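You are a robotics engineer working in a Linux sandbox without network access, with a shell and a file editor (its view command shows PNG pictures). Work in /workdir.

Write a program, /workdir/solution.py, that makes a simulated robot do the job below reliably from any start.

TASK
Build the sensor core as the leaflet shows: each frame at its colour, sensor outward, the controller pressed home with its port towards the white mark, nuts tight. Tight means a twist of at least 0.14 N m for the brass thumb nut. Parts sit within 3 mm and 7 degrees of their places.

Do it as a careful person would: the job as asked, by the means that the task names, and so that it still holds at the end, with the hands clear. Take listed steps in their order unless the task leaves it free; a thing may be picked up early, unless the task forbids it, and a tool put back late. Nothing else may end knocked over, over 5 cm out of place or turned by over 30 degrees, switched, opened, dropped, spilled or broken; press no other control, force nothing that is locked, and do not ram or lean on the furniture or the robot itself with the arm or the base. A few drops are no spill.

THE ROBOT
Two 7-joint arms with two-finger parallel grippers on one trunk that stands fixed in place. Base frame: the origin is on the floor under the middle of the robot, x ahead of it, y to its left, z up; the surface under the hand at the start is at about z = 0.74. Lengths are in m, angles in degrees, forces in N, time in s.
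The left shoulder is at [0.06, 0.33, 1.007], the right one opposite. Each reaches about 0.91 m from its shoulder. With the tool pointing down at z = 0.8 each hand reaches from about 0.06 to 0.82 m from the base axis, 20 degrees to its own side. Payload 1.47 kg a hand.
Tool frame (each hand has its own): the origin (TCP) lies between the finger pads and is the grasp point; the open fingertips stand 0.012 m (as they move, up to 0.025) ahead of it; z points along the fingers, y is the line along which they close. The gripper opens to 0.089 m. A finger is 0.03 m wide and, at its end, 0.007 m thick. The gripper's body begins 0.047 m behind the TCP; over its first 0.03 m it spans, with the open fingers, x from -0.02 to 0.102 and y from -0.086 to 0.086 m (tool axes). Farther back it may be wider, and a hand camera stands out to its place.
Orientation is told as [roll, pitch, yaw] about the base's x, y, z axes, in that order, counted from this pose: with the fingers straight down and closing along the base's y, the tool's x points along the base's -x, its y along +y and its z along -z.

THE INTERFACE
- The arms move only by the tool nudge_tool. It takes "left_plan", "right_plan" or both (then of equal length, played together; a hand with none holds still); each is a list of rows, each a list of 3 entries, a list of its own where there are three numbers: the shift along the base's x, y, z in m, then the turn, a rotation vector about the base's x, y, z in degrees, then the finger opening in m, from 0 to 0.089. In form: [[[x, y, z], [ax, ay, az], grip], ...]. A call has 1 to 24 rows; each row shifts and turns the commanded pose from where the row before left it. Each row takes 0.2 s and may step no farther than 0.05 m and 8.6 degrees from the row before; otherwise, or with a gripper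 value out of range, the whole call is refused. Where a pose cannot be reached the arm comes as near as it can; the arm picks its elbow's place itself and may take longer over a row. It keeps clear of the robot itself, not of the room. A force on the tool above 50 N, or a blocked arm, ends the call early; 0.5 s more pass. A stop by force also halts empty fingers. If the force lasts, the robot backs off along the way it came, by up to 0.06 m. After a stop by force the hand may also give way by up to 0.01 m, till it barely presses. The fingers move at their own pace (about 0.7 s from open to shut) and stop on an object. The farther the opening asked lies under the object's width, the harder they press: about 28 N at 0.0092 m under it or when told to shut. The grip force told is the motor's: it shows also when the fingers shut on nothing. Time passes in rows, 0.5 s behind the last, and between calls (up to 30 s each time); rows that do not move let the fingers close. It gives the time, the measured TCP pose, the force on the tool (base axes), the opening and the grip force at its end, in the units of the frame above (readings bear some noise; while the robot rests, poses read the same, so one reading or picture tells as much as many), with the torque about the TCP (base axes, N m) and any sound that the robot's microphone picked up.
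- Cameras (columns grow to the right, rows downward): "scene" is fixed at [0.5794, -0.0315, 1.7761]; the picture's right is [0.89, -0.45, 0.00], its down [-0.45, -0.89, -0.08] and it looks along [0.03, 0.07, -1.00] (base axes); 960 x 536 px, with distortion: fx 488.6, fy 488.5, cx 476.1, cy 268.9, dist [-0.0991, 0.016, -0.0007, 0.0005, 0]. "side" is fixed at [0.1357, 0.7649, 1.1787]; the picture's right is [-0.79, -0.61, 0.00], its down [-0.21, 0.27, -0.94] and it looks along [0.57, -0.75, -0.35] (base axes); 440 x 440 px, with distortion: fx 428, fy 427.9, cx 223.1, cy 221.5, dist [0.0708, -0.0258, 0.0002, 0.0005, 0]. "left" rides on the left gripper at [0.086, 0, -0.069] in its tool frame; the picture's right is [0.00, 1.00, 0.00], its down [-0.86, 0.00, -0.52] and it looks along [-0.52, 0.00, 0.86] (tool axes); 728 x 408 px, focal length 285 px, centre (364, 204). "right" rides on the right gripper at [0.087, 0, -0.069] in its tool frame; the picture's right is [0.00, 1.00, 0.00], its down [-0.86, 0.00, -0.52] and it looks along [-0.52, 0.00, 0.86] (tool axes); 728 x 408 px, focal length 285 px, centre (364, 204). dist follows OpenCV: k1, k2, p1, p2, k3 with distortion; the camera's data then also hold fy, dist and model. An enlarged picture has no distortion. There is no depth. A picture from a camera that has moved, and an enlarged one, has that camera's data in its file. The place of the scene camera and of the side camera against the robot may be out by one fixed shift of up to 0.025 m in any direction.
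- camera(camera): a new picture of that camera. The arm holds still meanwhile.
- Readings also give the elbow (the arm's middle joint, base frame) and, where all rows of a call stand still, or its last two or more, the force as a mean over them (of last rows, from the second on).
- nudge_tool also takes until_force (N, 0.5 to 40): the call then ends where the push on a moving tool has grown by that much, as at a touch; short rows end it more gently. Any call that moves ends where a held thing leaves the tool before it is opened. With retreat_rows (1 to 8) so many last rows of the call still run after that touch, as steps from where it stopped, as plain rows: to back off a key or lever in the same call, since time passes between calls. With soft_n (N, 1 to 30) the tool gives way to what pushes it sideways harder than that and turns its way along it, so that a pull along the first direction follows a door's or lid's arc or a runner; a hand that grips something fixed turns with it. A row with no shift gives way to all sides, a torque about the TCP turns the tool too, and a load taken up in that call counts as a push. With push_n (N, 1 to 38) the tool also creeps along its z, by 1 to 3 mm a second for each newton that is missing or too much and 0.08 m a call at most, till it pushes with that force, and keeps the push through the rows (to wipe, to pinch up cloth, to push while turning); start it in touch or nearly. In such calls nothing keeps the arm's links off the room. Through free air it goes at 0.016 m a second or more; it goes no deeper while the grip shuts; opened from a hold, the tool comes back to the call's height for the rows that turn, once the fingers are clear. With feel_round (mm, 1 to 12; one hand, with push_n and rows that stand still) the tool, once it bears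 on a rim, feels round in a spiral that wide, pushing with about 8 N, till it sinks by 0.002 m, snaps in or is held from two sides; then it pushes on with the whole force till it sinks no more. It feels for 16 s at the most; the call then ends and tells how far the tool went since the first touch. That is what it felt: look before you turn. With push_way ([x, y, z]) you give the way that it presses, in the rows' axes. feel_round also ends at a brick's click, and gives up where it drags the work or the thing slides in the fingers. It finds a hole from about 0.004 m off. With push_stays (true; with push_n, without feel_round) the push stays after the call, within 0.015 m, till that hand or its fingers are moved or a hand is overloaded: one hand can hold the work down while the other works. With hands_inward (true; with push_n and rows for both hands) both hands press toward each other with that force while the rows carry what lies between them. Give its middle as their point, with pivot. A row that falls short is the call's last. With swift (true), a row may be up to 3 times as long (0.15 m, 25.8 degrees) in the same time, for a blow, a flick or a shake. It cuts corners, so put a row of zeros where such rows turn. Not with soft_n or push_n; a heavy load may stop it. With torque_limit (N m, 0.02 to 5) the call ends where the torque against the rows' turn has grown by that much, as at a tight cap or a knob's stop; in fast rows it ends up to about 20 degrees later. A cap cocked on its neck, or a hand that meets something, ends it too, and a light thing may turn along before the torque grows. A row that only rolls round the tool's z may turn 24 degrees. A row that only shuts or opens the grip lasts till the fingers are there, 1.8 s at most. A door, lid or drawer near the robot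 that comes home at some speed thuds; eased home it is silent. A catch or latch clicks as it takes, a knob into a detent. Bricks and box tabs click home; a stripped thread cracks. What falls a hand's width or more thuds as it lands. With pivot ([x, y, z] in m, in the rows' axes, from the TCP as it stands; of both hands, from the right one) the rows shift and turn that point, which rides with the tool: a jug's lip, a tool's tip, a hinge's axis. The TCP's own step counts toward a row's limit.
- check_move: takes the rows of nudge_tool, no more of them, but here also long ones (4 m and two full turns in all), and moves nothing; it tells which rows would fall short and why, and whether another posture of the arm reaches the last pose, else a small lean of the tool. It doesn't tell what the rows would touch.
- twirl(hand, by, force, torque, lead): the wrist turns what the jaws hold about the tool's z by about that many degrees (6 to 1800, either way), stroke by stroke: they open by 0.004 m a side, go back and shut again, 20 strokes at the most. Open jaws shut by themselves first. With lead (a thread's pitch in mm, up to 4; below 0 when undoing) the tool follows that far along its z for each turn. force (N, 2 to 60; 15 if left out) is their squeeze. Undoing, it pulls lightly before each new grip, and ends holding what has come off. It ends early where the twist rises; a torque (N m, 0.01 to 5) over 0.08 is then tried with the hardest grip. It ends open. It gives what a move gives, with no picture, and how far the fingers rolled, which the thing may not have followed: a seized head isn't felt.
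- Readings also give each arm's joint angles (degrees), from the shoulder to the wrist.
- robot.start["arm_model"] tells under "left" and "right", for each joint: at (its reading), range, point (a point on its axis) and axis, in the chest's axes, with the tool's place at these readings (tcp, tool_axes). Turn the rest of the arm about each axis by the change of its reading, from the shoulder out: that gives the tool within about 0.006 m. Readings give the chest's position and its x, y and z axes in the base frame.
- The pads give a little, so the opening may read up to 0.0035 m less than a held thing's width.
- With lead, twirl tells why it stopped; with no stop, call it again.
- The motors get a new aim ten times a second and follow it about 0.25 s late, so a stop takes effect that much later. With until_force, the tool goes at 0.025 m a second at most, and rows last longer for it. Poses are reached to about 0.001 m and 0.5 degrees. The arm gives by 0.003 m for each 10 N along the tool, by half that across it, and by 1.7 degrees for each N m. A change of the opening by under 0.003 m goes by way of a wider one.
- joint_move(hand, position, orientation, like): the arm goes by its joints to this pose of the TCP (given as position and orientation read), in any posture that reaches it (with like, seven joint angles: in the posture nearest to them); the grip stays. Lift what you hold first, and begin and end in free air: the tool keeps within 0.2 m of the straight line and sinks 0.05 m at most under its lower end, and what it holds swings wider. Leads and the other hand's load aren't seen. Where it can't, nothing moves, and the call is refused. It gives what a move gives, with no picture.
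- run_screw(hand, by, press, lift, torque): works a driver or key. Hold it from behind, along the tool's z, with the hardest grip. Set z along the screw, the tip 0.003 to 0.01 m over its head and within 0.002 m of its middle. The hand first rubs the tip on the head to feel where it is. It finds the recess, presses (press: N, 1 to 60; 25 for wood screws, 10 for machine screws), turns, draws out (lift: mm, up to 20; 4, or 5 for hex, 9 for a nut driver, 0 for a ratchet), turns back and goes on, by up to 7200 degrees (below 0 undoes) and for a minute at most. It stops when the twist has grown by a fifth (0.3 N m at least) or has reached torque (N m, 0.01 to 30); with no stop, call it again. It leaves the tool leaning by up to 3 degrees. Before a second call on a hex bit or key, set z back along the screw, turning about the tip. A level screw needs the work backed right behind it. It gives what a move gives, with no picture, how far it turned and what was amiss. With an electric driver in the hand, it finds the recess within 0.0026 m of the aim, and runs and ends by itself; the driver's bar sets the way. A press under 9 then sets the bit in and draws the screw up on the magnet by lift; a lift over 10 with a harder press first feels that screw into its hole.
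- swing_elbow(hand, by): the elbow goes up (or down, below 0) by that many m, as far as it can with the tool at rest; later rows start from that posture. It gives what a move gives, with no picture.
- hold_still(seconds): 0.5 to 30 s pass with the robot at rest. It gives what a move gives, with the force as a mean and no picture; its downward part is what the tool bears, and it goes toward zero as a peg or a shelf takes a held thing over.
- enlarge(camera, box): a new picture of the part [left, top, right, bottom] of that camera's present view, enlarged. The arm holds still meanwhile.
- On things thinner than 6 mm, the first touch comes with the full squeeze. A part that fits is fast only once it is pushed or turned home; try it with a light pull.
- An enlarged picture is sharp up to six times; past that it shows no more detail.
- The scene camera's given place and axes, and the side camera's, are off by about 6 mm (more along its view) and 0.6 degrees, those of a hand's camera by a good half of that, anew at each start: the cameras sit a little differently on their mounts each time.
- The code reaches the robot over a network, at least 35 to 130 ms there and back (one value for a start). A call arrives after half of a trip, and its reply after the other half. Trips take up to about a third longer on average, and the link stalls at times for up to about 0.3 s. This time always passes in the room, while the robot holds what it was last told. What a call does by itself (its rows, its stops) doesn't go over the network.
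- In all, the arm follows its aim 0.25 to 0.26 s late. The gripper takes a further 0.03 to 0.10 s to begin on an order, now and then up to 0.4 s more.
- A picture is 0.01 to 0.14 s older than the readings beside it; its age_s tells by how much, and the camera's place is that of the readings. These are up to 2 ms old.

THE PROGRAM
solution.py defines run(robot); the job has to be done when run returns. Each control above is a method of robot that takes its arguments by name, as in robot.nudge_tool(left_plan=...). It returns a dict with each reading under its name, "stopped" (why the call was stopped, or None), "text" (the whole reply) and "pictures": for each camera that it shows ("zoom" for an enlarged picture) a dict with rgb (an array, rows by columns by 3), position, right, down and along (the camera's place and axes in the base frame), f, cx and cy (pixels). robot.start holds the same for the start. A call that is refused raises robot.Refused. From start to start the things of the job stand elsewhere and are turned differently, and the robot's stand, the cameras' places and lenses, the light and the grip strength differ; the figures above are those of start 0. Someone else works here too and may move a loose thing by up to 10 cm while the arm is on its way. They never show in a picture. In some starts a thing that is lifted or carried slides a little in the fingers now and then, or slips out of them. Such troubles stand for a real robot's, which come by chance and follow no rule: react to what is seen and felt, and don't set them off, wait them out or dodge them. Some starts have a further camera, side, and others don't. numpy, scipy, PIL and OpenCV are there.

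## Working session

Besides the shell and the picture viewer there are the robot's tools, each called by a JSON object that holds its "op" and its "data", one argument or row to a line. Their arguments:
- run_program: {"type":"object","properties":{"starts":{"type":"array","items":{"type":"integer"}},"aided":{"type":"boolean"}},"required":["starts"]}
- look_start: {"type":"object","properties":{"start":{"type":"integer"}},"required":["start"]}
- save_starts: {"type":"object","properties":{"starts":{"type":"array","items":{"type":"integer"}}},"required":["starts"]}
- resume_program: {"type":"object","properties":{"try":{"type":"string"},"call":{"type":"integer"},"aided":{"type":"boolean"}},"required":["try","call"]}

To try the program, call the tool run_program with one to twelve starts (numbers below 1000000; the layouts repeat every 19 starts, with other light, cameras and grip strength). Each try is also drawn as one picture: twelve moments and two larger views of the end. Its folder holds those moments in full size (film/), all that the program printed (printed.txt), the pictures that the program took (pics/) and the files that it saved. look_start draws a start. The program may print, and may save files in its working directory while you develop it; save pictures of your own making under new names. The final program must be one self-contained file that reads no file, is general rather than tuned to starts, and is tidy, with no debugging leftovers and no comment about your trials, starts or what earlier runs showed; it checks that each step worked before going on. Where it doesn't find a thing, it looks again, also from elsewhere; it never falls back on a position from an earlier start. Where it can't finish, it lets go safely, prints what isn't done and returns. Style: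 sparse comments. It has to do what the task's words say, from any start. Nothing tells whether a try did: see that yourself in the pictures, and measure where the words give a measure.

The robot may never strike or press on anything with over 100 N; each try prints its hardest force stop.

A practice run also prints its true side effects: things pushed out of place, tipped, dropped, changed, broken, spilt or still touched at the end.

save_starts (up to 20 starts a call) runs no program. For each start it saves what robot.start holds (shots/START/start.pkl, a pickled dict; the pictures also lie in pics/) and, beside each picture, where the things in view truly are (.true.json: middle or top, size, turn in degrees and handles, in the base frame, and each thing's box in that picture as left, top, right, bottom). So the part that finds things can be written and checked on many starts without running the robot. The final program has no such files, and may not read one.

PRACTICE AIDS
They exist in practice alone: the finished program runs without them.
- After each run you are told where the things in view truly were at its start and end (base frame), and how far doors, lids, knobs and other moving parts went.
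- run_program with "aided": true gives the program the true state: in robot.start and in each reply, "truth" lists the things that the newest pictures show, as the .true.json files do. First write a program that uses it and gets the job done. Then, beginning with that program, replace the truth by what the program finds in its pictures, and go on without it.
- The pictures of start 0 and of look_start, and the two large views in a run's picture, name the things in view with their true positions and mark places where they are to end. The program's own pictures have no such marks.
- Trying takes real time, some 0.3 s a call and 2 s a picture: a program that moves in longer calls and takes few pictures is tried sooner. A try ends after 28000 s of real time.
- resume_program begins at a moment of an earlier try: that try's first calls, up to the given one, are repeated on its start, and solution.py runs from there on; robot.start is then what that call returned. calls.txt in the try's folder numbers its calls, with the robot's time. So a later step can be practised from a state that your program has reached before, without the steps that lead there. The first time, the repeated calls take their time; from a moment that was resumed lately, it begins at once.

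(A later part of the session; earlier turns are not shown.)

```bash
cd /workdir && cat src/g_hands.py
```

```text
# ---------------------------------------------------------------- handling things

RELEASE = 8 * MM
LEANS = (0, *(sign * lean for lean in (5, 10, 15, 21, 28, 36, 45, 60) for sign in (1, -1)))
STILL = np.zeros(3)


@dataclass(eq=False)
class Grasp:
    """`held` is the thing's pose in the tool frame."""
    arm: Arm
    pinch: Pinch
    held: np.ndarray
    cost: float = 0


def hold_of(arm):
    return Grasp(arm, arm.pinch, arm.held)


def hand_points(T, opening):
    points = apply(T, hand_shape(round(min(opening, OPEN) / MM)).skin)
    return points[points[:, 2] < TABLE + 0.16]


def lowest(T, pinch):
    """The height over the table of the hand's lowest corner."""
    return apply(T, hand_shape(round(pinch.width)).corners)[:, 2].min() - TABLE


def strain(arm, T):
    return 40 * max(0, arm.stretch(T) - 0.4)


class Handler(Bench):
    """Picks things up and puts them down."""

    def __init__(self, robot):
        super().__init__(robot)
        self.tried = []

    def grasps(self, thing):
        """The ways in which a hand can reach round the thing as it lies, the plainest first."""
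        up, height, ways = thing.T[2, :3], self.ceiling(thing) - thing.corners[:, 2].min(), []
        for pinch in thing.kind.pinches:
            slope = abs(up @ pinch.across)
            shares = (1, 0.55, 0, -0.35) if thing.kind is POSTS else (1, 0.55, 0)
            places = list(product(shares, (0, 5, -5, 10, -10))) if pinch.depth else [(1, 0)]
            if slope < pinch.slope:
                ways += [(abs(lean) + 40 * (1 - share) + 2 * abs(aside) + pinch.cost + 60 * max(0, slope - 0.15),
                          pinch, flip * np.array(pinch.across), lean, share, aside)
                         for flip, lean, (share, aside) in product((1, -1), LEANS, places)]
        for cost, pinch, y, lean, share, aside in sorted(ways, key=FIRST):
            z = rot(y * lean) @ unit(y * (y @ up) - up)
            held = pinch.held(y, z, share, aside)
            T = thing.T @ inv(held)
            if lowest(T, pinch) > 0.0015 if pinch.depth else 0.6 < abs(z[2]) < 0.95:
                yield from (Grasp(arm, pinch, held, cost) for arm in self.arms if arm.works(T, height))

    def room(self, thing, grasp):
        """The open hand's distance from the other things, or -1 if it would be on the thing itself."""
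        points = hand_points(thing.T @ inv(grasp.held), grasp.pinch.opening)
        if thing.kind.shape.gap(apply(inv(thing.T), points)) < 0.001:
            return -1
        return self.clearance(points, thing)

    def target(self, grasp, thing, step):
        """The cost of the best of the part's like seats for a hand that holds it so, and that seat; or None."""
        arm, pinch, held, shape = grasp.arm, grasp.pinch, grasp.held, thing.kind.shape
        home = self.core.T @ step.seat
        lean = lean_of(home @ inv(held))
        if lean > step.lean + 1 or not pinch.depth or lowest(home @ inv(held), pinch) < 0.0125:
            return None
        if thing.kind is NUT and norm(apply(held, shape.middle)[:2]) > 0.003:
            return None
        height = max(step.entry * MM + 0.016, self.ceiling(thing) - apply(home, shape.corners)[:, 2].min())
        poses = [(seat, self.core.T @ seat @ inv(held)) for seat in step.seats()]
        options = [(2 * lean + abs(arm.wrist(T) - 170) / 30 + strain(arm, T), seat, T)
                   for seat, T in poses if arm.works(T, height)]
        for cost, seat, T in sorted(options, key=FIRST):
            if self.clearance(hand_points(T, pinch.width * MM + RELEASE), thing) > 0.001 and arm.suits(T):
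                return cost, seat
        return None

    def passing(self, grasp, thing, step):
        """How a frame held by its side goes over to the other hand: the cost, its pose and the new grasp; or None."""
        giver, taker, options = grasp.arm, self.other(grasp.arm), []
        for flip in () if grasp.pinch.depth else (1, -1):
            taken = Grasp(taker, TOP_BAR, TOP_BAR.held(flip * EZ, -EY))
            onward, a, b = self.target(taken, thing, step), grasp.held[2, :3], taken.held[2, :3]
            if onward is None or not 70 < between(a, b) < 125:
                continue
            along, up = unit(a - b), -unit(a + b)
            for x, y, turn in product((0.45, 0.55), (0, 0.1, -0.1), range(-60, 61, 20)):
                T = pose(rz(turn - 90 * giver.side) @ [along, np.cross(up, along), up], (x, y, TABLE + 0.21))
                hands = [(way.arm, T @ inv(way.held)) for way in (grasp, taken)]
                ours, theirs = (apply(P, [-0.1 * EZ, LENS]) for _, P in hands)
                apart = np.linalg.norm(ours[:, None] - theirs, axis=-1).min()
                if apart > 0.16 and all(arm.reaches(P) and arm.reaches(backed(P, 0.1)) for arm, P in hands):
                    cost = sum(abs(arm.wrist(P) - 180) / 30 + strain(arm, P) for arm, P in hands)
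                    options.append((onward[0] + cost + abs(turn) / 5 + 300 * max(0, 0.22 - apart), T, taken, hands))
        return next((option[:3] for option in sorted(options, key=FIRST)
                     if all(arm.suits(P) and arm.suits(backed(P, 0.1)) for arm, P in option[3])), None)

    def laying(self, grasp, thing, step=None):
        """The best way to lay down a thing held so: the cost, and the tool's pose over the origin."""
        kind, held, options = thing.kind, grasp.held, []
        upright = np.degrees(np.arctan2(*(held[:3, :3] @ kind.rests[0][2, :3])[[0, 2]] * (1, -1)))
        for lean in (*np.outer([*range(-45, 71, 5), np.clip(upright, -45, 70)], EY), EX * 60, EX * -60):
            T = pose(rot(lean) @ DOWN)
            part = T @ held
            low = apply(part, kind.shape.corners)[:, 2].min()
            fall = max(0, low + 0.0015 - TABLE - lowest(T, grasp.pinch))
            off, rest = min(((kind.tipped(part, rest), rest) for rest in kind.stable), key=FIRST)
            cost = norm(lean) / 2 + abs(lean[0]) + 2 * off + 8000 * fall + 3 * kind.tipped(rest, kind.rests[0])
            options.append((cost + 1000 * (fall > 0.004 or off > kind.tipping(rest) - 2),
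                            shifted(T, (*-apply(part, kind.shape.middle)[:2], TABLE + fall - low))))
        return min(options, key=FIRST)

    def choose(self, thing, step, detours=True):
        """A grasp that takes the thing to its seat, or else to the other hand or to where it can be gripped anew."""
        kind, best = thing.kind, (np.inf, None, thing.T)
        poses = [thing.T, kind.spun(thing.T, kind.swap)] if kind.swap else [thing.T]
        ways = [(0, self.target), (60, self.passing), (100, self.laying)]
        for (detour, way), T in product(ways if detours else ways[:1], poses):
            thing.T = T
            for grasp in takewhile(lambda grasp: grasp.cost + detour < best[0], self.grasps(thing)):
                onward = way(grasp, thing, step)
                if onward is None:
                    continue
                hand = T @ inv(grasp.held)
                cost = grasp.cost + detour + onward[0] + strain(grasp.arm, hand)
                cost += 25 * sum(np.abs(grasp.held - held).max() < 0.1 for held in self.tried)
                if cost < best[0] and (room := self.room(thing, grasp)) > 0.0015 and grasp.arm.suits(hand):
                    best = min(best, (cost + 4000 * max(0, 0.008 - room), grasp, T), key=FIRST)
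        _, grasp, thing.T = best
        if grasp is None:
            raise Trouble(f"the {kind.name} cannot be gripped where it lies")
        note("grasp", grasp.arm.name, round(best[0]), grasp.cost, grasp.pinch, thing.T @ inv(grasp.held))  #dbg
        return grasp

    def approach(self, thing, grasp):
        self.rise(grasp.arm)
        grasp.arm.fingers(grasp.pinch.opening)
        self.travel(grasp.arm, self.above_all(grasp.arm, backed(thing.T @ inv(grasp.held), 0.05)))

    def pick(self, thing, grasp):
        self.park(self.other(grasp.arm))
        self.approach(thing, grasp)
        view = grasp.arm.view(around(thing.corners, 0.008))
        score, T = fit(thing.kind.shape, thing.T, [view], (1, 1, 0.01, 0.01, 0.01, 0.5),
                       hiders=self.near(thing.middle, 0.1, thing))
        note("before pick", score, (T - thing.T)[:3, 3] * 1e3)  #dbg
        snap("pick", [view], [Thing(thing.kind, T)])  #dbg
        if score < (0.18 if grasp.pinch is TOP_BAR else 0.3):
            raise Trouble(f"the {thing.kind.name} is no longer where it was")
        thing.T = T
        self.grip(thing, grasp)

    def grip(self, thing, grasp):
        """Brings the open fingers round the thing and closes them."""
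        arm, pinch = grasp.arm, grasp.pinch
        self.tried.append(grasp.held)
        goal, tips = thing.T @ inv(grasp.held), EZ * fingertip(pinch.width * MM)
        out = way_out(goal)
        over = min(0.03, (thing.corners @ out).max() + 0.006 - (apply(goal, arm.hand[0].corners) @ out).min())
        stopped = arm.move(backed(goal, over), step=0.01, until_force=8)
        if not stopped:
            arm.settle(backed(goal, over), tips, 0.001)
            stopped = arm.steer(*arm.miss(backed(goal, 0.001), tips), tips, int(over / 0.003) + 1, until_force=6)
        if stopped and arm.miss(goal, tips)[0] @ out < -0.002:
            raise Trouble(f"the fingers met something beside the {thing.kind.name}")
        arm.settle(goal, tips)
        for _ in range(0 if pinch.depth else 6):
            if arm.force @ out < 2.5:
                arm.steer(-MM * out, STILL, tips)
        note("at grasp", *arm.miss(goal, tips), arm.force)  #dbg
        arm.fingers(0)
        note("gripped", arm.gap * 1e3, arm.force)  #dbg
        if not -0.0045 < arm.gap - pinch.width * MM < 0.003 or arm.gap < 0.0006:
            raise Trouble(f"the fingers did not close on the {thing.kind.name}")
        held = inv(arm.T) @ thing.T
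        across, centre = held[:3, :3] @ pinch.across, apply(held, np.array(pinch.centre) * MM)
        held = turned(held, np.degrees(np.cross(across, EY * np.sign(across[1]))), centre)
        arm.load, arm.pinch, arm.held = thing, pinch, shifted(held, -EY * centre[1])

    def lift(self, arm, height=0.025):
        """Lifts the held thing; a nut that its thread has caught must not take the core along."""
        for _ in range(6 if arm.load.kind is NUT and self.on_core(arm.load) else 0):
            arm.move(lifted(arm.aim, 0.002))
            if arm.force[2] < -3:
                raise Trouble("the nut is caught on its rod")
        stopped = arm.move(lifted(arm.aim, height), step=0.005, until_force=25)
        note("lifted", arm.gap * 1e3, arm.force)  #dbg
        self.check_hold(arm)
        if stopped:
            raise Trouble(f"the {arm.load.kind.name} does not come free")

    def release(self, arm):
        arm.load.T = arm.T @ arm.held
        arm.load = None
        self.withdraw(arm, arm.pinch.width * MM + RELEASE)

    def withdraw(self, arm, opening):
        arm.fingers(opening)
        arm.move(backed(arm.aim, 0.03), step=0.008)
        self.rise(arm)

    def lower(self, arm, goal):
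        """Brings a held thing from just over the table down on to it and lets go."""
        self.check_hold(arm)
        arm.settle(lifted(goal, 0.015), within=0.0015)
        if not arm.steer(-EZ * 0.018, STILL, STILL, 12, until_force=4):
            arm.steer(-EZ * 0.004, STILL, STILL, 3, until_force=4)
        note("laid", *arm.miss(goal, np.zeros(3)), arm.force)  #dbg
        self.release(arm)

    def set_down(self, arm):
        """Lays the held thing on a free spot that both hands reach."""
        self.park(self.other(arm))
        thing, options = arm.load, []
        _, laying = self.laying(hold_of(arm), thing)
        for x, y in product(np.arange(0.36, 0.68, 0.02), np.arange(-0.36, 0.37, 0.02)):
            spot = np.array([x, y, TABLE + 0.005])
            room = self.clearance(spot + grid(thing.kind.shape.radius + 0.02, 0.008), thing)
            if room > 0.004:
                far = max(norm(other.shoulder - spot) for other in self.arms)
                options.append((0.5 * norm(spot - thing.middle) + 3 * max(0, far - 0.66) - 6 * room, x, y))
        for _, x, y in sorted(options)[:80]:
            azimuth = heading((x, y, 0) - arm.shoulder)
            for wrist in (90, 60, 120, 270, 240, 300, 180, 35):
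                T = pose(rz(azimuth + arm.side * wrist), (x, y, 0)) @ laying
                if arm.works(T, 0.14) and self.clearance(hand_points(T, arm.pinch.opening), thing) > 0.012 and arm.suits(T):
                    self.travel(arm, lifted(T, 0.015))
                    return self.lower(arm, T)
        raise Trouble(f"there is no room to lay the {thing.kind.name} down")

    def pass_over(self, giver, T, grasp):
        """Holds the thing out in that pose for the other hand to take."""
        thing, taker = giver.load, grasp.arm
        self.park(taker)
        self.travel(giver, T @ inv(giver.held))
        self.check_hold(giver)
        self.travel(taker, backed(thing.T @ inv(grasp.held), 0.1))
        views = [arm.view(around(thing.corners, 0.02), self.other(arm).hand) for arm in (giver, taker)]
        self.check_hold(giver)
        seen = judged(thing.kind, thing.T, views[:1], (), LOOSE, WIDE)
        seen = judged(thing.kind, hunted(seen, views[:1], ()).T, views, (), FREE, (1, 0.6))
        note("to pass", seen, seen.edges, "was", thing)  #dbg
        snap("pass", views, [seen])  #dbg
        if seen.edges < 0.5:
            raise Trouble(f"the {thing.kind.name} cannot be made out in the fingers")
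        thing.T, giver.held = seen.T, inv(giver.T) @ seen.T
        taker.fingers(grasp.pinch.opening)
        self.grip(thing, grasp)
        giver.load = None
        giver.fingers(giver.pinch.opening)
        giver.move(backed(giver.aim, 0.1), step=0.015)
        self.park(giver)

    def regrip(self, arm, step):
        passing = self.passing(hold_of(arm), arm.load, step)
        return self.pass_over(arm, *passing[1:]) if passing else self.set_down(arm)

    def core_site(self):
        """Where the base should stand for the hands to build on it; None if it does well where it is."""
        core = self.core
        posts = np.array([post.middle for post in self.loose(POSTS)])
        frames = [(step.seat, list(takewhile(lambda grasp: grasp.cost < 16, self.grasps(frame))))
                  for step in STEPS if step.kind in FRAMES.values() for frame in self.loose(step.kind)]

        def distant(T):
            rods = apply(T, np.c_[RODS, [0] * 4] * MM)
            able = [a for a in self.arms if np.linalg.norm((rods - a.shoulder)[:, :2], axis=1).max() < 0.675]
            served = any(np.linalg.norm((posts - a.shoulder)[:, :2], axis=1).max() < 0.69 for a in able)
            return 0.12 * (2 - len(able)) + (not served)

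        def awkward(T):
            return sum(not any(g.arm.works(T @ at(yaw=turn) @ seat @ inv(g.held), 0.11) for g in grasps)
                       for seat, grasps in frames for turn in (-12, 0, 12)) / 3

        best, options = (distant(core.T) + awkward(core.T), None), []
        for x, y, turn in product(np.arange(0.38, 0.62, 0.01), np.arange(-0.2, 0.21, 0.01), range(-45, 46, 15)):
            T = pose(rz(turn) @ core.T[:3, :3], (x, y, TABLE))
            options.append((distant(T) + 0.3 * norm(T[:3, 3] - core.T[:3, 3]) + abs(turn) / 4000 + 0.02, T))
        for cost, T in sorted(options, key=FIRST):
            if cost >= best[0]:
                break
            room = self.clearance(apply(T, FOOT), core)
            cost += 3 * (0.03 - room)
            if room > 0.008 and cost < best[0]:
                best = min(best, (cost + awkward(T), T), key=FIRST)
        note("core to", best)  #dbg
        return best[1]

    def place_core(self, arm):
        """Brings the base to where the hands can build on it, close over the table if the way is free."""
        core = self.core
        if not core.measured:
            self.find_core(arm)
        site = self.core_site()
        if site is None:
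            return
        grasps = (grasp for hand in (arm, self.other(arm)) for grasp in self.grasps(core) if grasp.arm is hand
                  and hand.works(site @ inv(grasp.held), 0.13) and self.room(core, grasp) > 0.002)
        grasp = next(grasps, None)
        if grasp is None:
            raise Trouble("the base cannot be gripped where it stands")
        arm, core.measured = grasp.arm, False
        self.pick(core, grasp)
        self.lift(arm, 0.015)
        goal = site @ inv(arm.held)
        way = [np.vstack([hand_points(T, arm.gap), apply(lifted(T, -0.015) @ arm.held, FOOT)])
               for T in arm.line(arm.aim, lifted(goal, 0.015), 0.01)]
        if min(self.clearance(points, core) for points in way) < 0.004 or arm.move(lifted(goal, 0.015), step=0.015):
            self.check_hold(arm)
            self.travel(arm, lifted(goal, 0.015))
        self.lower(arm, goal)
```

```bash
cd /workdir && cat src/h_build.py dbg.py
```

```text
# ---------------------------------------------------------------- building

TIGHT, TIGHT_ENOUGH = 0.2, 0.16


class Builder(Handler):
    def watch(self, arm, thing, zoom):
        """A view of the core from the side, by the hand that is not at work."""
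        eye, point, options = self.other(arm), thing.middle, []
        for azimuth, slant in product(range(50, 171, 15), (50, 62)):
            T = stance(point, eye.side * azimuth, 0.38, slant, 27)
            if eye.reaches(T) and (self.above_all(eye, T) == T).all() and (angles := eye.posture(T)) is not None:
                flat = abs(towards(eye.side * azimuth) @ arm.T[:3, 1])
                askew = 4 * max(0, 0.6 - flat) if thing.kind in FRAMES.values() else abs(flat - 0.75)
                cramped = 50 * max(0, 0.02 - eye.elbow_room(angles)) + max(0, abs(angles[0]) - 30) / 30
                options.append((abs(azimuth - 100) / 90 + abs(slant - 62) / 100 + askew + cramped, T))
        if not options:
            return []
        T = min(options, key=FIRST)[1]
        if norm(eye.T[:3, 3] - T[:3, 3]) > 0.06:
            if eye.grip < OPEN:
                eye.fingers(OPEN)
            try:
                self.travel(eye, T)
            except Trouble:
                return []
        return [eye.view(zoom, arm.hand)]

    def views(self, arm, thing):
        zoom = np.vstack([around(thing.corners, 0.01), self.core.corners])
        return [arm.view(zoom), *self.watch(arm, thing, zoom)]

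    def measure_core(self, views):
        kind = self.assembly()
        hiders = self.near(self.core.middle, 0.15, *(thing for thing in self.things if thing.seated))
        score, T = fit(kind.shape, self.core.T, views, LEVEL, hiders=hiders, reaches=(2.5, 1.6, 1.0, 0.6, 0.4))
        if score < 0.45:
            T = refined(kind, self.core.T, views, 0.012, range(-8, 9, 2), hiders).T
            score = agreement(kind.shape, T, views, hiders)
        note("core", round(score, 2), T, (T - self.core.T)[:3, 3] * 1e3)  #dbg
        self.core.measured = score > 0.35
        if not self.core.measured:
            snap("core", views, [Thing(kind, T)])  #dbg
            raise Trouble("the base is no longer where it was")
        self.move_core(T)

    def inspect(self, arm):
        """Measures the held thing and the core from both hands."""
        thing, shape = arm.load, arm.load.kind.shape
        self.check_hold(arm)
        views = self.views(arm, thing)
        self.check_hold(arm)
        self.measure_core(views)
        hiders, axes = self.near(thing.middle, 0.15, thing), arm.T[:3, :3]
        pivot = apply(thing.T, np.array(arm.pinch.centre) * MM)
        fine = min(4, np.degrees(0.002 / shape.radius))
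        score, T = 0, thing.T
        for turns, span in ((6, 0.012), (18, 0.02)):
            poses = [turned(thing.T, axes[:, 1] * fine * k, pivot) for k in range(-turns, turns + 1)]
            found = sweep(shape, poses, views, grid(span, 0.001, axes[:, 0], axes[:, 2]), 0.001, hiders, 2)
            score, T = max((fit(shape, P, views, (3, 0.4, 3, 1, 4, 1), axes, pivot, hiders)
                            for P in (T, *(P for _, P in found))), key=FIRST)
            if score > 0.45:
                break
        note("in hand", round(score, 2), apply(inv(arm.T), apply(T, np.array(arm.pinch.centre) * MM)) * 1e3 - apply(inv(arm.T), pivot) * 1e3, rotvec(T[:3, :3] @ thing.T[:3, :3].T) @ axes)  #dbg
        snap("held", views, [Thing(thing.kind, T), self.core])  #dbg
        if score < 0.35:
            raise Trouble(f"the {thing.kind.name} cannot be made out in the fingers")
        if thing.kind in FRAMES.values():
            T = faced(thing.kind, T, views, hiders, 0.15)
        if thing.kind is NUT and between(T[:3, 2], -axes[:, 2]) < 6:
            T = turned(T, np.degrees(np.cross(axes[:, 2], T[:3, 2])), apply(T, shape.middle))
        thing.T, arm.held = T, inv(arm.T) @ T
        for other in self.things:
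            if thing.kind is CONTROLLER and other.kind is DECK:
                other.T = judged(DECK, other.T, views, [thing.body, self.core.body]).T

    def home(self, step, seat=None):
        """Where a part belongs; the controller goes by the deck, which has some play."""
        core = self.core.T
        if step.kind is CONTROLLER:
            core = next(thing.T for thing in self.things if thing.kind is DECK) @ inv(STEPS[2].seat)
        return core @ (step.seat if seat is None else seat)

    def sits(self, thing, step, high=1.8):
        """Whether the thing is in its place, or at most so many millimetres over it."""
        home = self.home(step)
        shift, turn = thing.middle - apply(home, thing.kind.shape.middle), (inv(home) @ thing.T)[:3, :3]
        note("  off", shift * 1e3, between(turn[:, 2], EZ), wrap(heading(turn[:, 0]), thing.kind.period))  #dbg
        return (norm(shift[:2]) < 0.002 and -0.0025 < shift[2] < high * MM
                and between(turn[:, 2], EZ) < 6 and abs(wrap(heading(turn[:, 0]), thing.kind.period)) < 6)

    def bring(self, arm, step):
        """Carries the held part over its seat and returns the seat; None if it cannot go there as it is held."""
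        for _ in range(3):
            target, held = self.target(hold_of(arm), arm.load, step), arm.held
            if target is None:
                return None
            self.travel(arm, lifted(self.core.T @ target[1] @ inv(held), step.entry * MM + 0.016))
            self.inspect(arm)
            corners = arm.load.kind.shape.corners
            if np.abs(apply(held, corners) - apply(arm.held, corners)).max() < 0.003:
                return target[1]
        raise Trouble(f"the {arm.load.kind.name} keeps shifting in the fingers")

    def feel_in(self, arm, goal, foot, entry, deep):
        """Lowers a part till it is `deep` in its fit, sliding about where it bears on the rim; the goal as felt."""
        tare, misses = arm.force, 0
        for _ in range(45):
            shift, turn = arm.miss(goal, foot)
            push = arm.force - tare
            note("  feel", round((entry + shift[2]) * 1e3, 1), shift[:2] * -1e3, turn, push)  #dbg
            if entry + shift[2] > deep:
                return goal
            if push[2] > 2.5:
                misses, goal = misses + 1, shifted(goal, 0.07 * MM * push * (1, 1, 0))
            aside = 0.35 * MM * np.sqrt(max(0, misses - 3)) * towards(137.5 * misses)
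            sink = -1.2 * MM if push[2] < 2.5 else 0 if push[2] < 6 else MM
            arm.steer((0.8 * (shift + aside) + 0.1 * MM * push) * (1, 1, 0) + EZ * sink, turn, foot)
            self.check_hold(arm)
        raise Trouble(f"the {arm.load.kind.name} does not go in")

    def slide_home(self, arm, goal, foot, tare):
        """Follows the fit down, giving way sideways, till the part bears on its seat."""
        stride = 0.009
        for _ in range(25):
            shift, turn = arm.miss(goal, foot)
            push = arm.force - tare
            note("  slide", round(shift[2] * 1e3, 1), shift[:2] * -1e3, turn, push)  #dbg
            if push[2] > (5 if shift[2] > -0.002 else 12) or shift[2] > 0.01:
                return
            down = np.clip(-shift[2] - 0.002, 0.0015, stride)
            stopped = arm.steer((0.5 * shift + 0.12 * MM * push) * (1, 1, 0) - EZ * down, turn, foot,
                                int(down / 0.004) + 1, until_force=8)
            stride = 0.004 if stopped else min(2 * stride, 0.024)
            self.check_hold(arm)

    def peck(self, arm, goal, foot, entry, tare):
        """Sets the pins squarely on their sockets."""
        for _ in range(30):
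            shift, turn = arm.miss(goal, foot)
            push = arm.force - tare
            note("  peck", round((entry + shift[2]) * 1e3, 1), shift[:2] * -1e3, turn, push)  #dbg
            if norm(shift[:2]) < 0.5 * MM and (push[2] > 2.5 or entry + shift[2] > 0.002):
                return
            arm.steer(0.7 * shift * (1, 1, 0) + EZ * (1.5 * MM if push[2] > 2 else -MM), turn, foot)

    def plug(self, arm, goal, foot, entry, tare):
        """Pushes the controller in till it snaps; begins anew a little to the side if the pins skid."""
        arm.heard = ""
        for count in range(6):
            spot = shifted(goal, 0.5 * MM * np.sqrt(count) * towards(137.5 * count))
            self.peck(arm, spot, foot, entry, tare)
            for _ in range(25):
                shift, turn = arm.miss(spot, foot)
                push = arm.force - tare
                note("  plug", round((entry + shift[2]) * 1e3, 1), shift[:2] * -1e3, turn, push, arm.read("torque"))  #dbg
                if entry + shift[2] < 0.002 and (norm(shift[:2]) > 1.2 * MM or push[2] > 15):
                    break
                if push[2] > (14 if "snap" in arm.heard else 19) or shift[2] > 0.001:
                    return
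                arm.steer(0.1 * MM * push * (1, 1, 0) - EZ * 0.002, turn, foot)
            arm.steer(EZ * 0.006, STILL, foot, 2)
            self.check_hold(arm)
        raise Trouble("the controller does not go in")

    def press(self, arm, home):
        """Presses the controller home with shut fingers."""
        tips = EZ * fingertip(0)
        goals = [tool(apply(home, np.array([-3, 0, 12.7]) * MM) + tips, heading(home[:3, 0]) + a) for a in (0, 180)]
        goal = min(goals, key=lambda T: abs(arm.wrist(T) - arm.wrist(arm.T)) + 500 * (not arm.reaches(T)))
        arm.heard = ""
        arm.fingers(0)
        self.travel(arm, lifted(goal, 0.012))
        arm.settle(lifted(goal, 0.007), tips, 0.001)
        tare = arm.force
        for _ in range(14):
            shift, turn = arm.miss(goal, tips)
            push = arm.force - tare
            note("  press", shift * -1e3, push)  #dbg
            if push[2] > (12 if "snap" in arm.heard else 22):
                break
            arm.steer(0.1 * MM * push * (1, 1, 0) - EZ * 0.003, turn, tips, 2)
        arm.steer(EZ * 0.03, STILL, tips, 4)
        self.rise(arm)
        arm.fingers(0.05)

    def start_nut(self, arm, goal, foot, entry, tare):
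        """Lowers the nut over the rod's tip till it bears on the thread."""
        for _ in range(12):
            shift, turn = arm.miss(goal, foot)
            push = arm.force - tare
            note("  nut", round((entry + shift[2]) * 1e3, 1), shift[:2] * -1e3, turn, push)  #dbg
            if entry + shift[2] > 0.007:
                break
            if push[2] > 4:
                return
            arm.steer((0.5 * shift + 0.1 * MM * push) * (1, 1, 0) - EZ * 0.001, turn, foot)
            self.check_hold(arm)
        raise Trouble("the nut missed its rod")

    def tighten(self, arm, step, runs):
        """Turns the nut in the fingers down its rod till it is tight; a run is so many degrees with such a squeeze."""
        nut, arm.load, twist = arm.load, None, 0
        nut.T = self.home(step)
        place = (nut.T @ inv(arm.held))[:3, 3] + EZ * 0.001
        for by, squeeze in runs:
            why = arm.call("twirl", hand=arm.name, by=by, force=squeeze, lead=1, torque=TIGHT)["stopped"] or ""
            note("twirl", arm.T, arm.wrist(arm.T), arm.readings.get("fingers rolled"), why)  #dbg
            slip = re.search(r"about (\d+\.\d+) N m", why)
            twist = TIGHT if "torque asked for" in why else max(twist, float(slip[1]) if slip else 0)
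            arm.aim = arm.T
            arm.fingers(0.034)
            if twist > TIGHT - 0.015 or why and not slip:
                break
            arm.settle(tool(place, split(arm.T)[1]))
        self.withdraw(arm, 0.034)
        if twist < TIGHT_ENOUGH:
            self.core.measured = False
            raise Trouble("the nut is not tight")

    def insert(self, arm, step, seat):
        thing, entry = arm.load, step.entry * MM
        goal = self.home(step, seat) @ inv(arm.held)
        foot = apply(arm.held, (0, -0.03, 0) if thing.kind in FRAMES.values() else STILL)
        arm.steer(*arm.miss(lifted(goal, entry + 0.003), foot), foot, 4, until_force=6)
        arm.settle(lifted(goal, entry + 0.002), foot)
        self.check_hold(arm)
        tare = arm.force
        if thing.kind is CONTROLLER:
            self.plug(arm, goal, foot, entry, tare)
        elif thing.kind is NUT:
            self.start_nut(arm, self.feel_in(arm, goal, foot, entry, 0.002), foot, entry, tare)
            return self.tighten(arm, step, [(1800, 15)] + [(900, 60)] * 3)
        else:
            self.slide_home(arm, self.feel_in(arm, goal, foot, entry, min(0.003, entry - 0.0022)), foot, tare)
        self.release(arm)

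    def confirm(self, arm, thing, step, high=1.8):
        """Makes sure that the thing is in its place, looking from other sides before it says no."""
        shape = thing.kind.shape
        for wrists in (None, ((60, 45), (170, 140, 300))):
            views = self.views(arm, thing) if wrists is None else [
                self.look(arm, thing.middle, side, 0.26, 35, around(self.core.corners, 0.015)) for side in wrists]
            self.measure_core(views)
            hiders = self.near(thing.middle, 0.15, thing)
            home = min((self.home(step, seat) for seat in step.seats()), key=lambda T: norm((T - thing.T)[:3, :3]))
            (_, raised), = sweep(shape, [home], views, np.outer(np.arange(30) * MM, EZ), MM, hiders, 1)
            score, T = max((fit(shape, P, views, (1.5, 1.5, 2, 2, 2, 2), hiders=hiders) for P in (home, raised, thing.T)),
                           key=FIRST)
            note("confirm", round(score, 2), T)  #dbg
            snap("confirm", views, [Thing(thing.kind, T), self.core])  #dbg
            if score > 0.3:
                thing.T = T
                if self.sits(thing, step, high):
                    return
        raise Trouble(f"the {thing.kind.name} is not in its place")

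    def begun(self, thing, step):
        """Whether a part that no hand holds is on its way into its place already."""
        if thing.kind is not NUT:
            return self.sits(thing, step, step.entry if thing.kind is CONTROLLER else 1.8)
        off = apply(inv(self.home(step)), thing.T[:3, 3])
        return norm(off[:2]) < 0.006 and -0.003 < off[2] < step.entry * MM and thing.T[2, 2] > 0.95

    def fetch(self, step):
        """Finds the part and lifts it, unless it is begun already; the hand for it, and the part."""
        thing = self.find(step.kind)
        begun = self.begun(thing, step)
        if begun and thing.kind is not NUT:
            return self.nearest(thing.middle), thing
        if begun:
            thing.T = lifted(self.home(step), thing.T[2, 3] - self.home(step)[2, 3])
        grasp = self.choose(thing, step, detours=not begun)
        self.pick(thing, grasp)
        if begun:
            self.tighten(grasp.arm, step, [(900, 60)] * 4)
        else:
            self.lift(grasp.arm)
        return grasp.arm, thing

    def attempt(self, step):
        """One go at a part, from wherever it now is; tells whether it is in."""
        arm = next((arm for arm in self.arms if arm.load), None)
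        if not self.core.measured:
            eye = self.other(arm) if arm else self.nearest(self.core.middle)
            self.find_core(eye)
            self.park(eye)
        arm, thing = (arm, arm.load) if arm else self.fetch(step)
        arm.heard = ""
        if arm.load:
            seat = self.bring(arm, step)
            if seat is None:
                self.regrip(arm, step)
                return False
            self.insert(arm, step, seat)
        if thing.kind is CONTROLLER:
            self.confirm(arm, thing, step, step.entry + 1)
            if "snap" not in arm.heard or not self.sits(thing, step, 0.8):
                self.press(arm, self.home(step))
        self.confirm(arm, thing, step)
        thing.seated = True
        return True

    def free(self, arm, lay_down):
        """Gets a hand clear of the work; it lets go of what does not come free."""
        arm.aim = arm.T
        if arm.load:
            try:
                self.check_hold(arm)
                self.lift(arm)
                self.rise(arm)
                return lay_down(arm.load) and self.set_down(arm)
            except Trouble as trouble:
                print(f"Also, {trouble}.")
            if arm.load and arm.load.corners[:, 2].min() > self.ceiling() - 0.01:
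                return
        if not arm.parked:
            arm.load = None
            self.withdraw(arm, max(arm.grip, arm.gap + RELEASE * (not arm.grip)))
            self.park(arm)

    def recover(self, lay_down):
        for arm in sorted(self.arms, key=lambda arm: arm.load is not None):
            try:
                self.free(arm, lay_down)
            except Trouble as trouble:
                print(f"Also, {trouble}.")

    def persist(self, action, *arguments, tries=4):
        """Repeats an action till it goes through; a part is gripped anew after every second failure."""
        self.tried = []
        for count in range(tries):
            try:
                if action(*arguments) is not False:
                    return
            except Trouble as trouble:
                print(f"Trying again: {trouble}.")
                note("TROUBLE", trouble)  #dbg
                self.recover(lambda thing: thing is self.core
                             or count % 2 and (count > 5 or thing.kind not in FRAMES.values()))
        raise Lost("trying again did not help")

    def prepare(self):
        self.persist(self.survey)
        seen, arm = self.core.T, self.nearest(self.core.middle)
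        self.persist(self.calibrate, arm)
        self.align_scene(seen)
        self.persist(self.sort_frames)
        self.persist(self.place_core, arm)
        self.persist(self.calibrate, self.other(arm))

    def finish(self):
        """Lays down whatever is still held and takes both hands away."""
        for _ in range(2):
            self.recover(lambda thing: True)


def run(robot):
    builder, left = Builder(robot), list(STEPS)
    begin(builder)  #dbg
    try:
        builder.prepare()
        left = only(builder, left)  #dbg
        while left:
            note("==== step", left[0].kind.name)  #dbg
            builder.persist(builder.attempt, left[0], tries=12)
            left.pop(0)
    except (Lost, robot.Refused) as why:
        print(f"Stopped: {why}.")
    try:
        builder.finish()
    except robot.Refused as why:
        print(f"The hands are not parked: {why}.")
    print("Not done: " + ", ".join(step.kind.name for step in left) if left else "The sensor core is built.")

# ---- debugging
import pickle, time, os
_D = {"b": None, "n": 0, "t0": time.time()}
def _f(w):
    if isinstance(w, Thing): return f"<{w.kind.name} {_f(w.T)} s{w.score:.2f}>"
    if isinstance(w, np.ndarray) and w.shape == (4, 4):
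        t = np.degrees(np.arccos(np.clip(w[2, 2], -1, 1)))
        return f"({w[0,3]*1e3:.1f},{w[1,3]*1e3:.1f},{w[2,3]*1e3:.1f}|{heading(w[:3,0]):.1f}" + (f" t{t:.1f})" if t > .05 else ")")
    if isinstance(w, np.ndarray): return "[" + " ".join(f"{v:.1f}" if abs(v) > 1 else f"{v:.2f}" for v in w.ravel()) + "]"
    if isinstance(w, (list, tuple)): return "[" + " ".join(map(_f, w)) + "]"
    if isinstance(w, Pinch): return f"w{w.width}"
    if isinstance(w, float): return f"{w:.3g}"
    return str(w)
def note(*words):
    b = _D["b"]
    with open("log.txt", "a") as f:
        f.write((f"{b.arms[0].readings['time']:.0f} #{_D['calls']} " + (f"[real {time.time() - _D['t0']:.0f} cpu {time.process_time():.0f}] " if str(words[0]).startswith("====") else "") if b else "") + " ".join(map(_f, words)) + "\n")
def keep(tag, **data):
    _D["n"] += 1
    pickle.dump(data, open(f"k{_D['n']:03d}_{tag}.pkl", "wb"))
def snap(tag, views, things, others=()):
    _D["n"] += 1
    ims = []
    for v in views:
        im = (255 * (v.rgb[..., ::-1] / 255.) ** .75).astype(np.uint8)
        for group, col in ((others, (0, 255, 255)), (things, (255, 0, 255))):
            for t in group:
                hid = [o.body for o in _D["b"].things if o.kind is not t.kind or norm(o.middle - t.middle) > .025]
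                for p in v.outline(*t.body, hid, 250)[1]: cv2.circle(im, tuple(((p - .5) * 16).astype(int)), 12, col, -1, cv2.LINE_AA, 4)
        ims.append(im)
    cv2.imwrite(f"k{_D['n']:03d}_{tag}.jpg", np.hstack(ims) if len(ims) < 3 else np.vstack([np.hstack(ims[:3]), np.hstack(ims[3:])]), [1, 88])
    data = dict(views=[dict(jpg=cv2.imencode(".jpg", v.rgb, [1, 96, 7, 0x111111])[1], f=v.f, cx=v.centre[0], cy=v.centre[1], camera=v.camera,
                            hiders=[(s.solids, T) for s, T in v.hiders]) for v in views],
                things=[(t.kind.name, t.T) for t in things], world=[(t.kind.name, t.T, t.seated, t.measured) for t in _D["b"].things])
    data["truth"] = _D.get("truth")
    pickle.dump(data, open(f"k{_D['n']:03d}_{tag}.pkl", "wb"))
    note(f"  snap k{_D['n']:03d}_{tag}")
class _Count:
    def __init__(s, r): s._r = r
    def __getattr__(s, k):
        a = getattr(s._r, k)
        if k in ("start", "Refused"): return a
        def g(**kw):
            _D["calls"] += 1
            if time.time() - _D["t0"] > _D.get("limit", 6300):
                _D["limit"] = 1e9
                raise Lost("out of real time")
            r = a(**kw)
            if r.get("truth"): _D["truth"] = r["truth"]
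            for line in r.get("text", "").split("\n"):
                if any(w in line for w in ("sound", "heard", "click", "thud", "microphone", "crack", "slid", "left the")): note("SOUND", line, [k for k in r if not k.startswith(("left", "right"))])
            if "right_elbow" in r:
                with open("poses.txt", "a") as f:
                    f.write(repr((_D["calls"], k, {n: r[n] for n in r if n.startswith(("left_", "right_")) or n in ("time", "stopped")}, kw)) + "\n")
            return r
        return g
def begin(b):
    _D["b"], _D["calls"] = b, 0
    b.robot = _Count(b.robot)
    for a in b.arms: a.robot = b.robot
def only(b, steps): return steps
```

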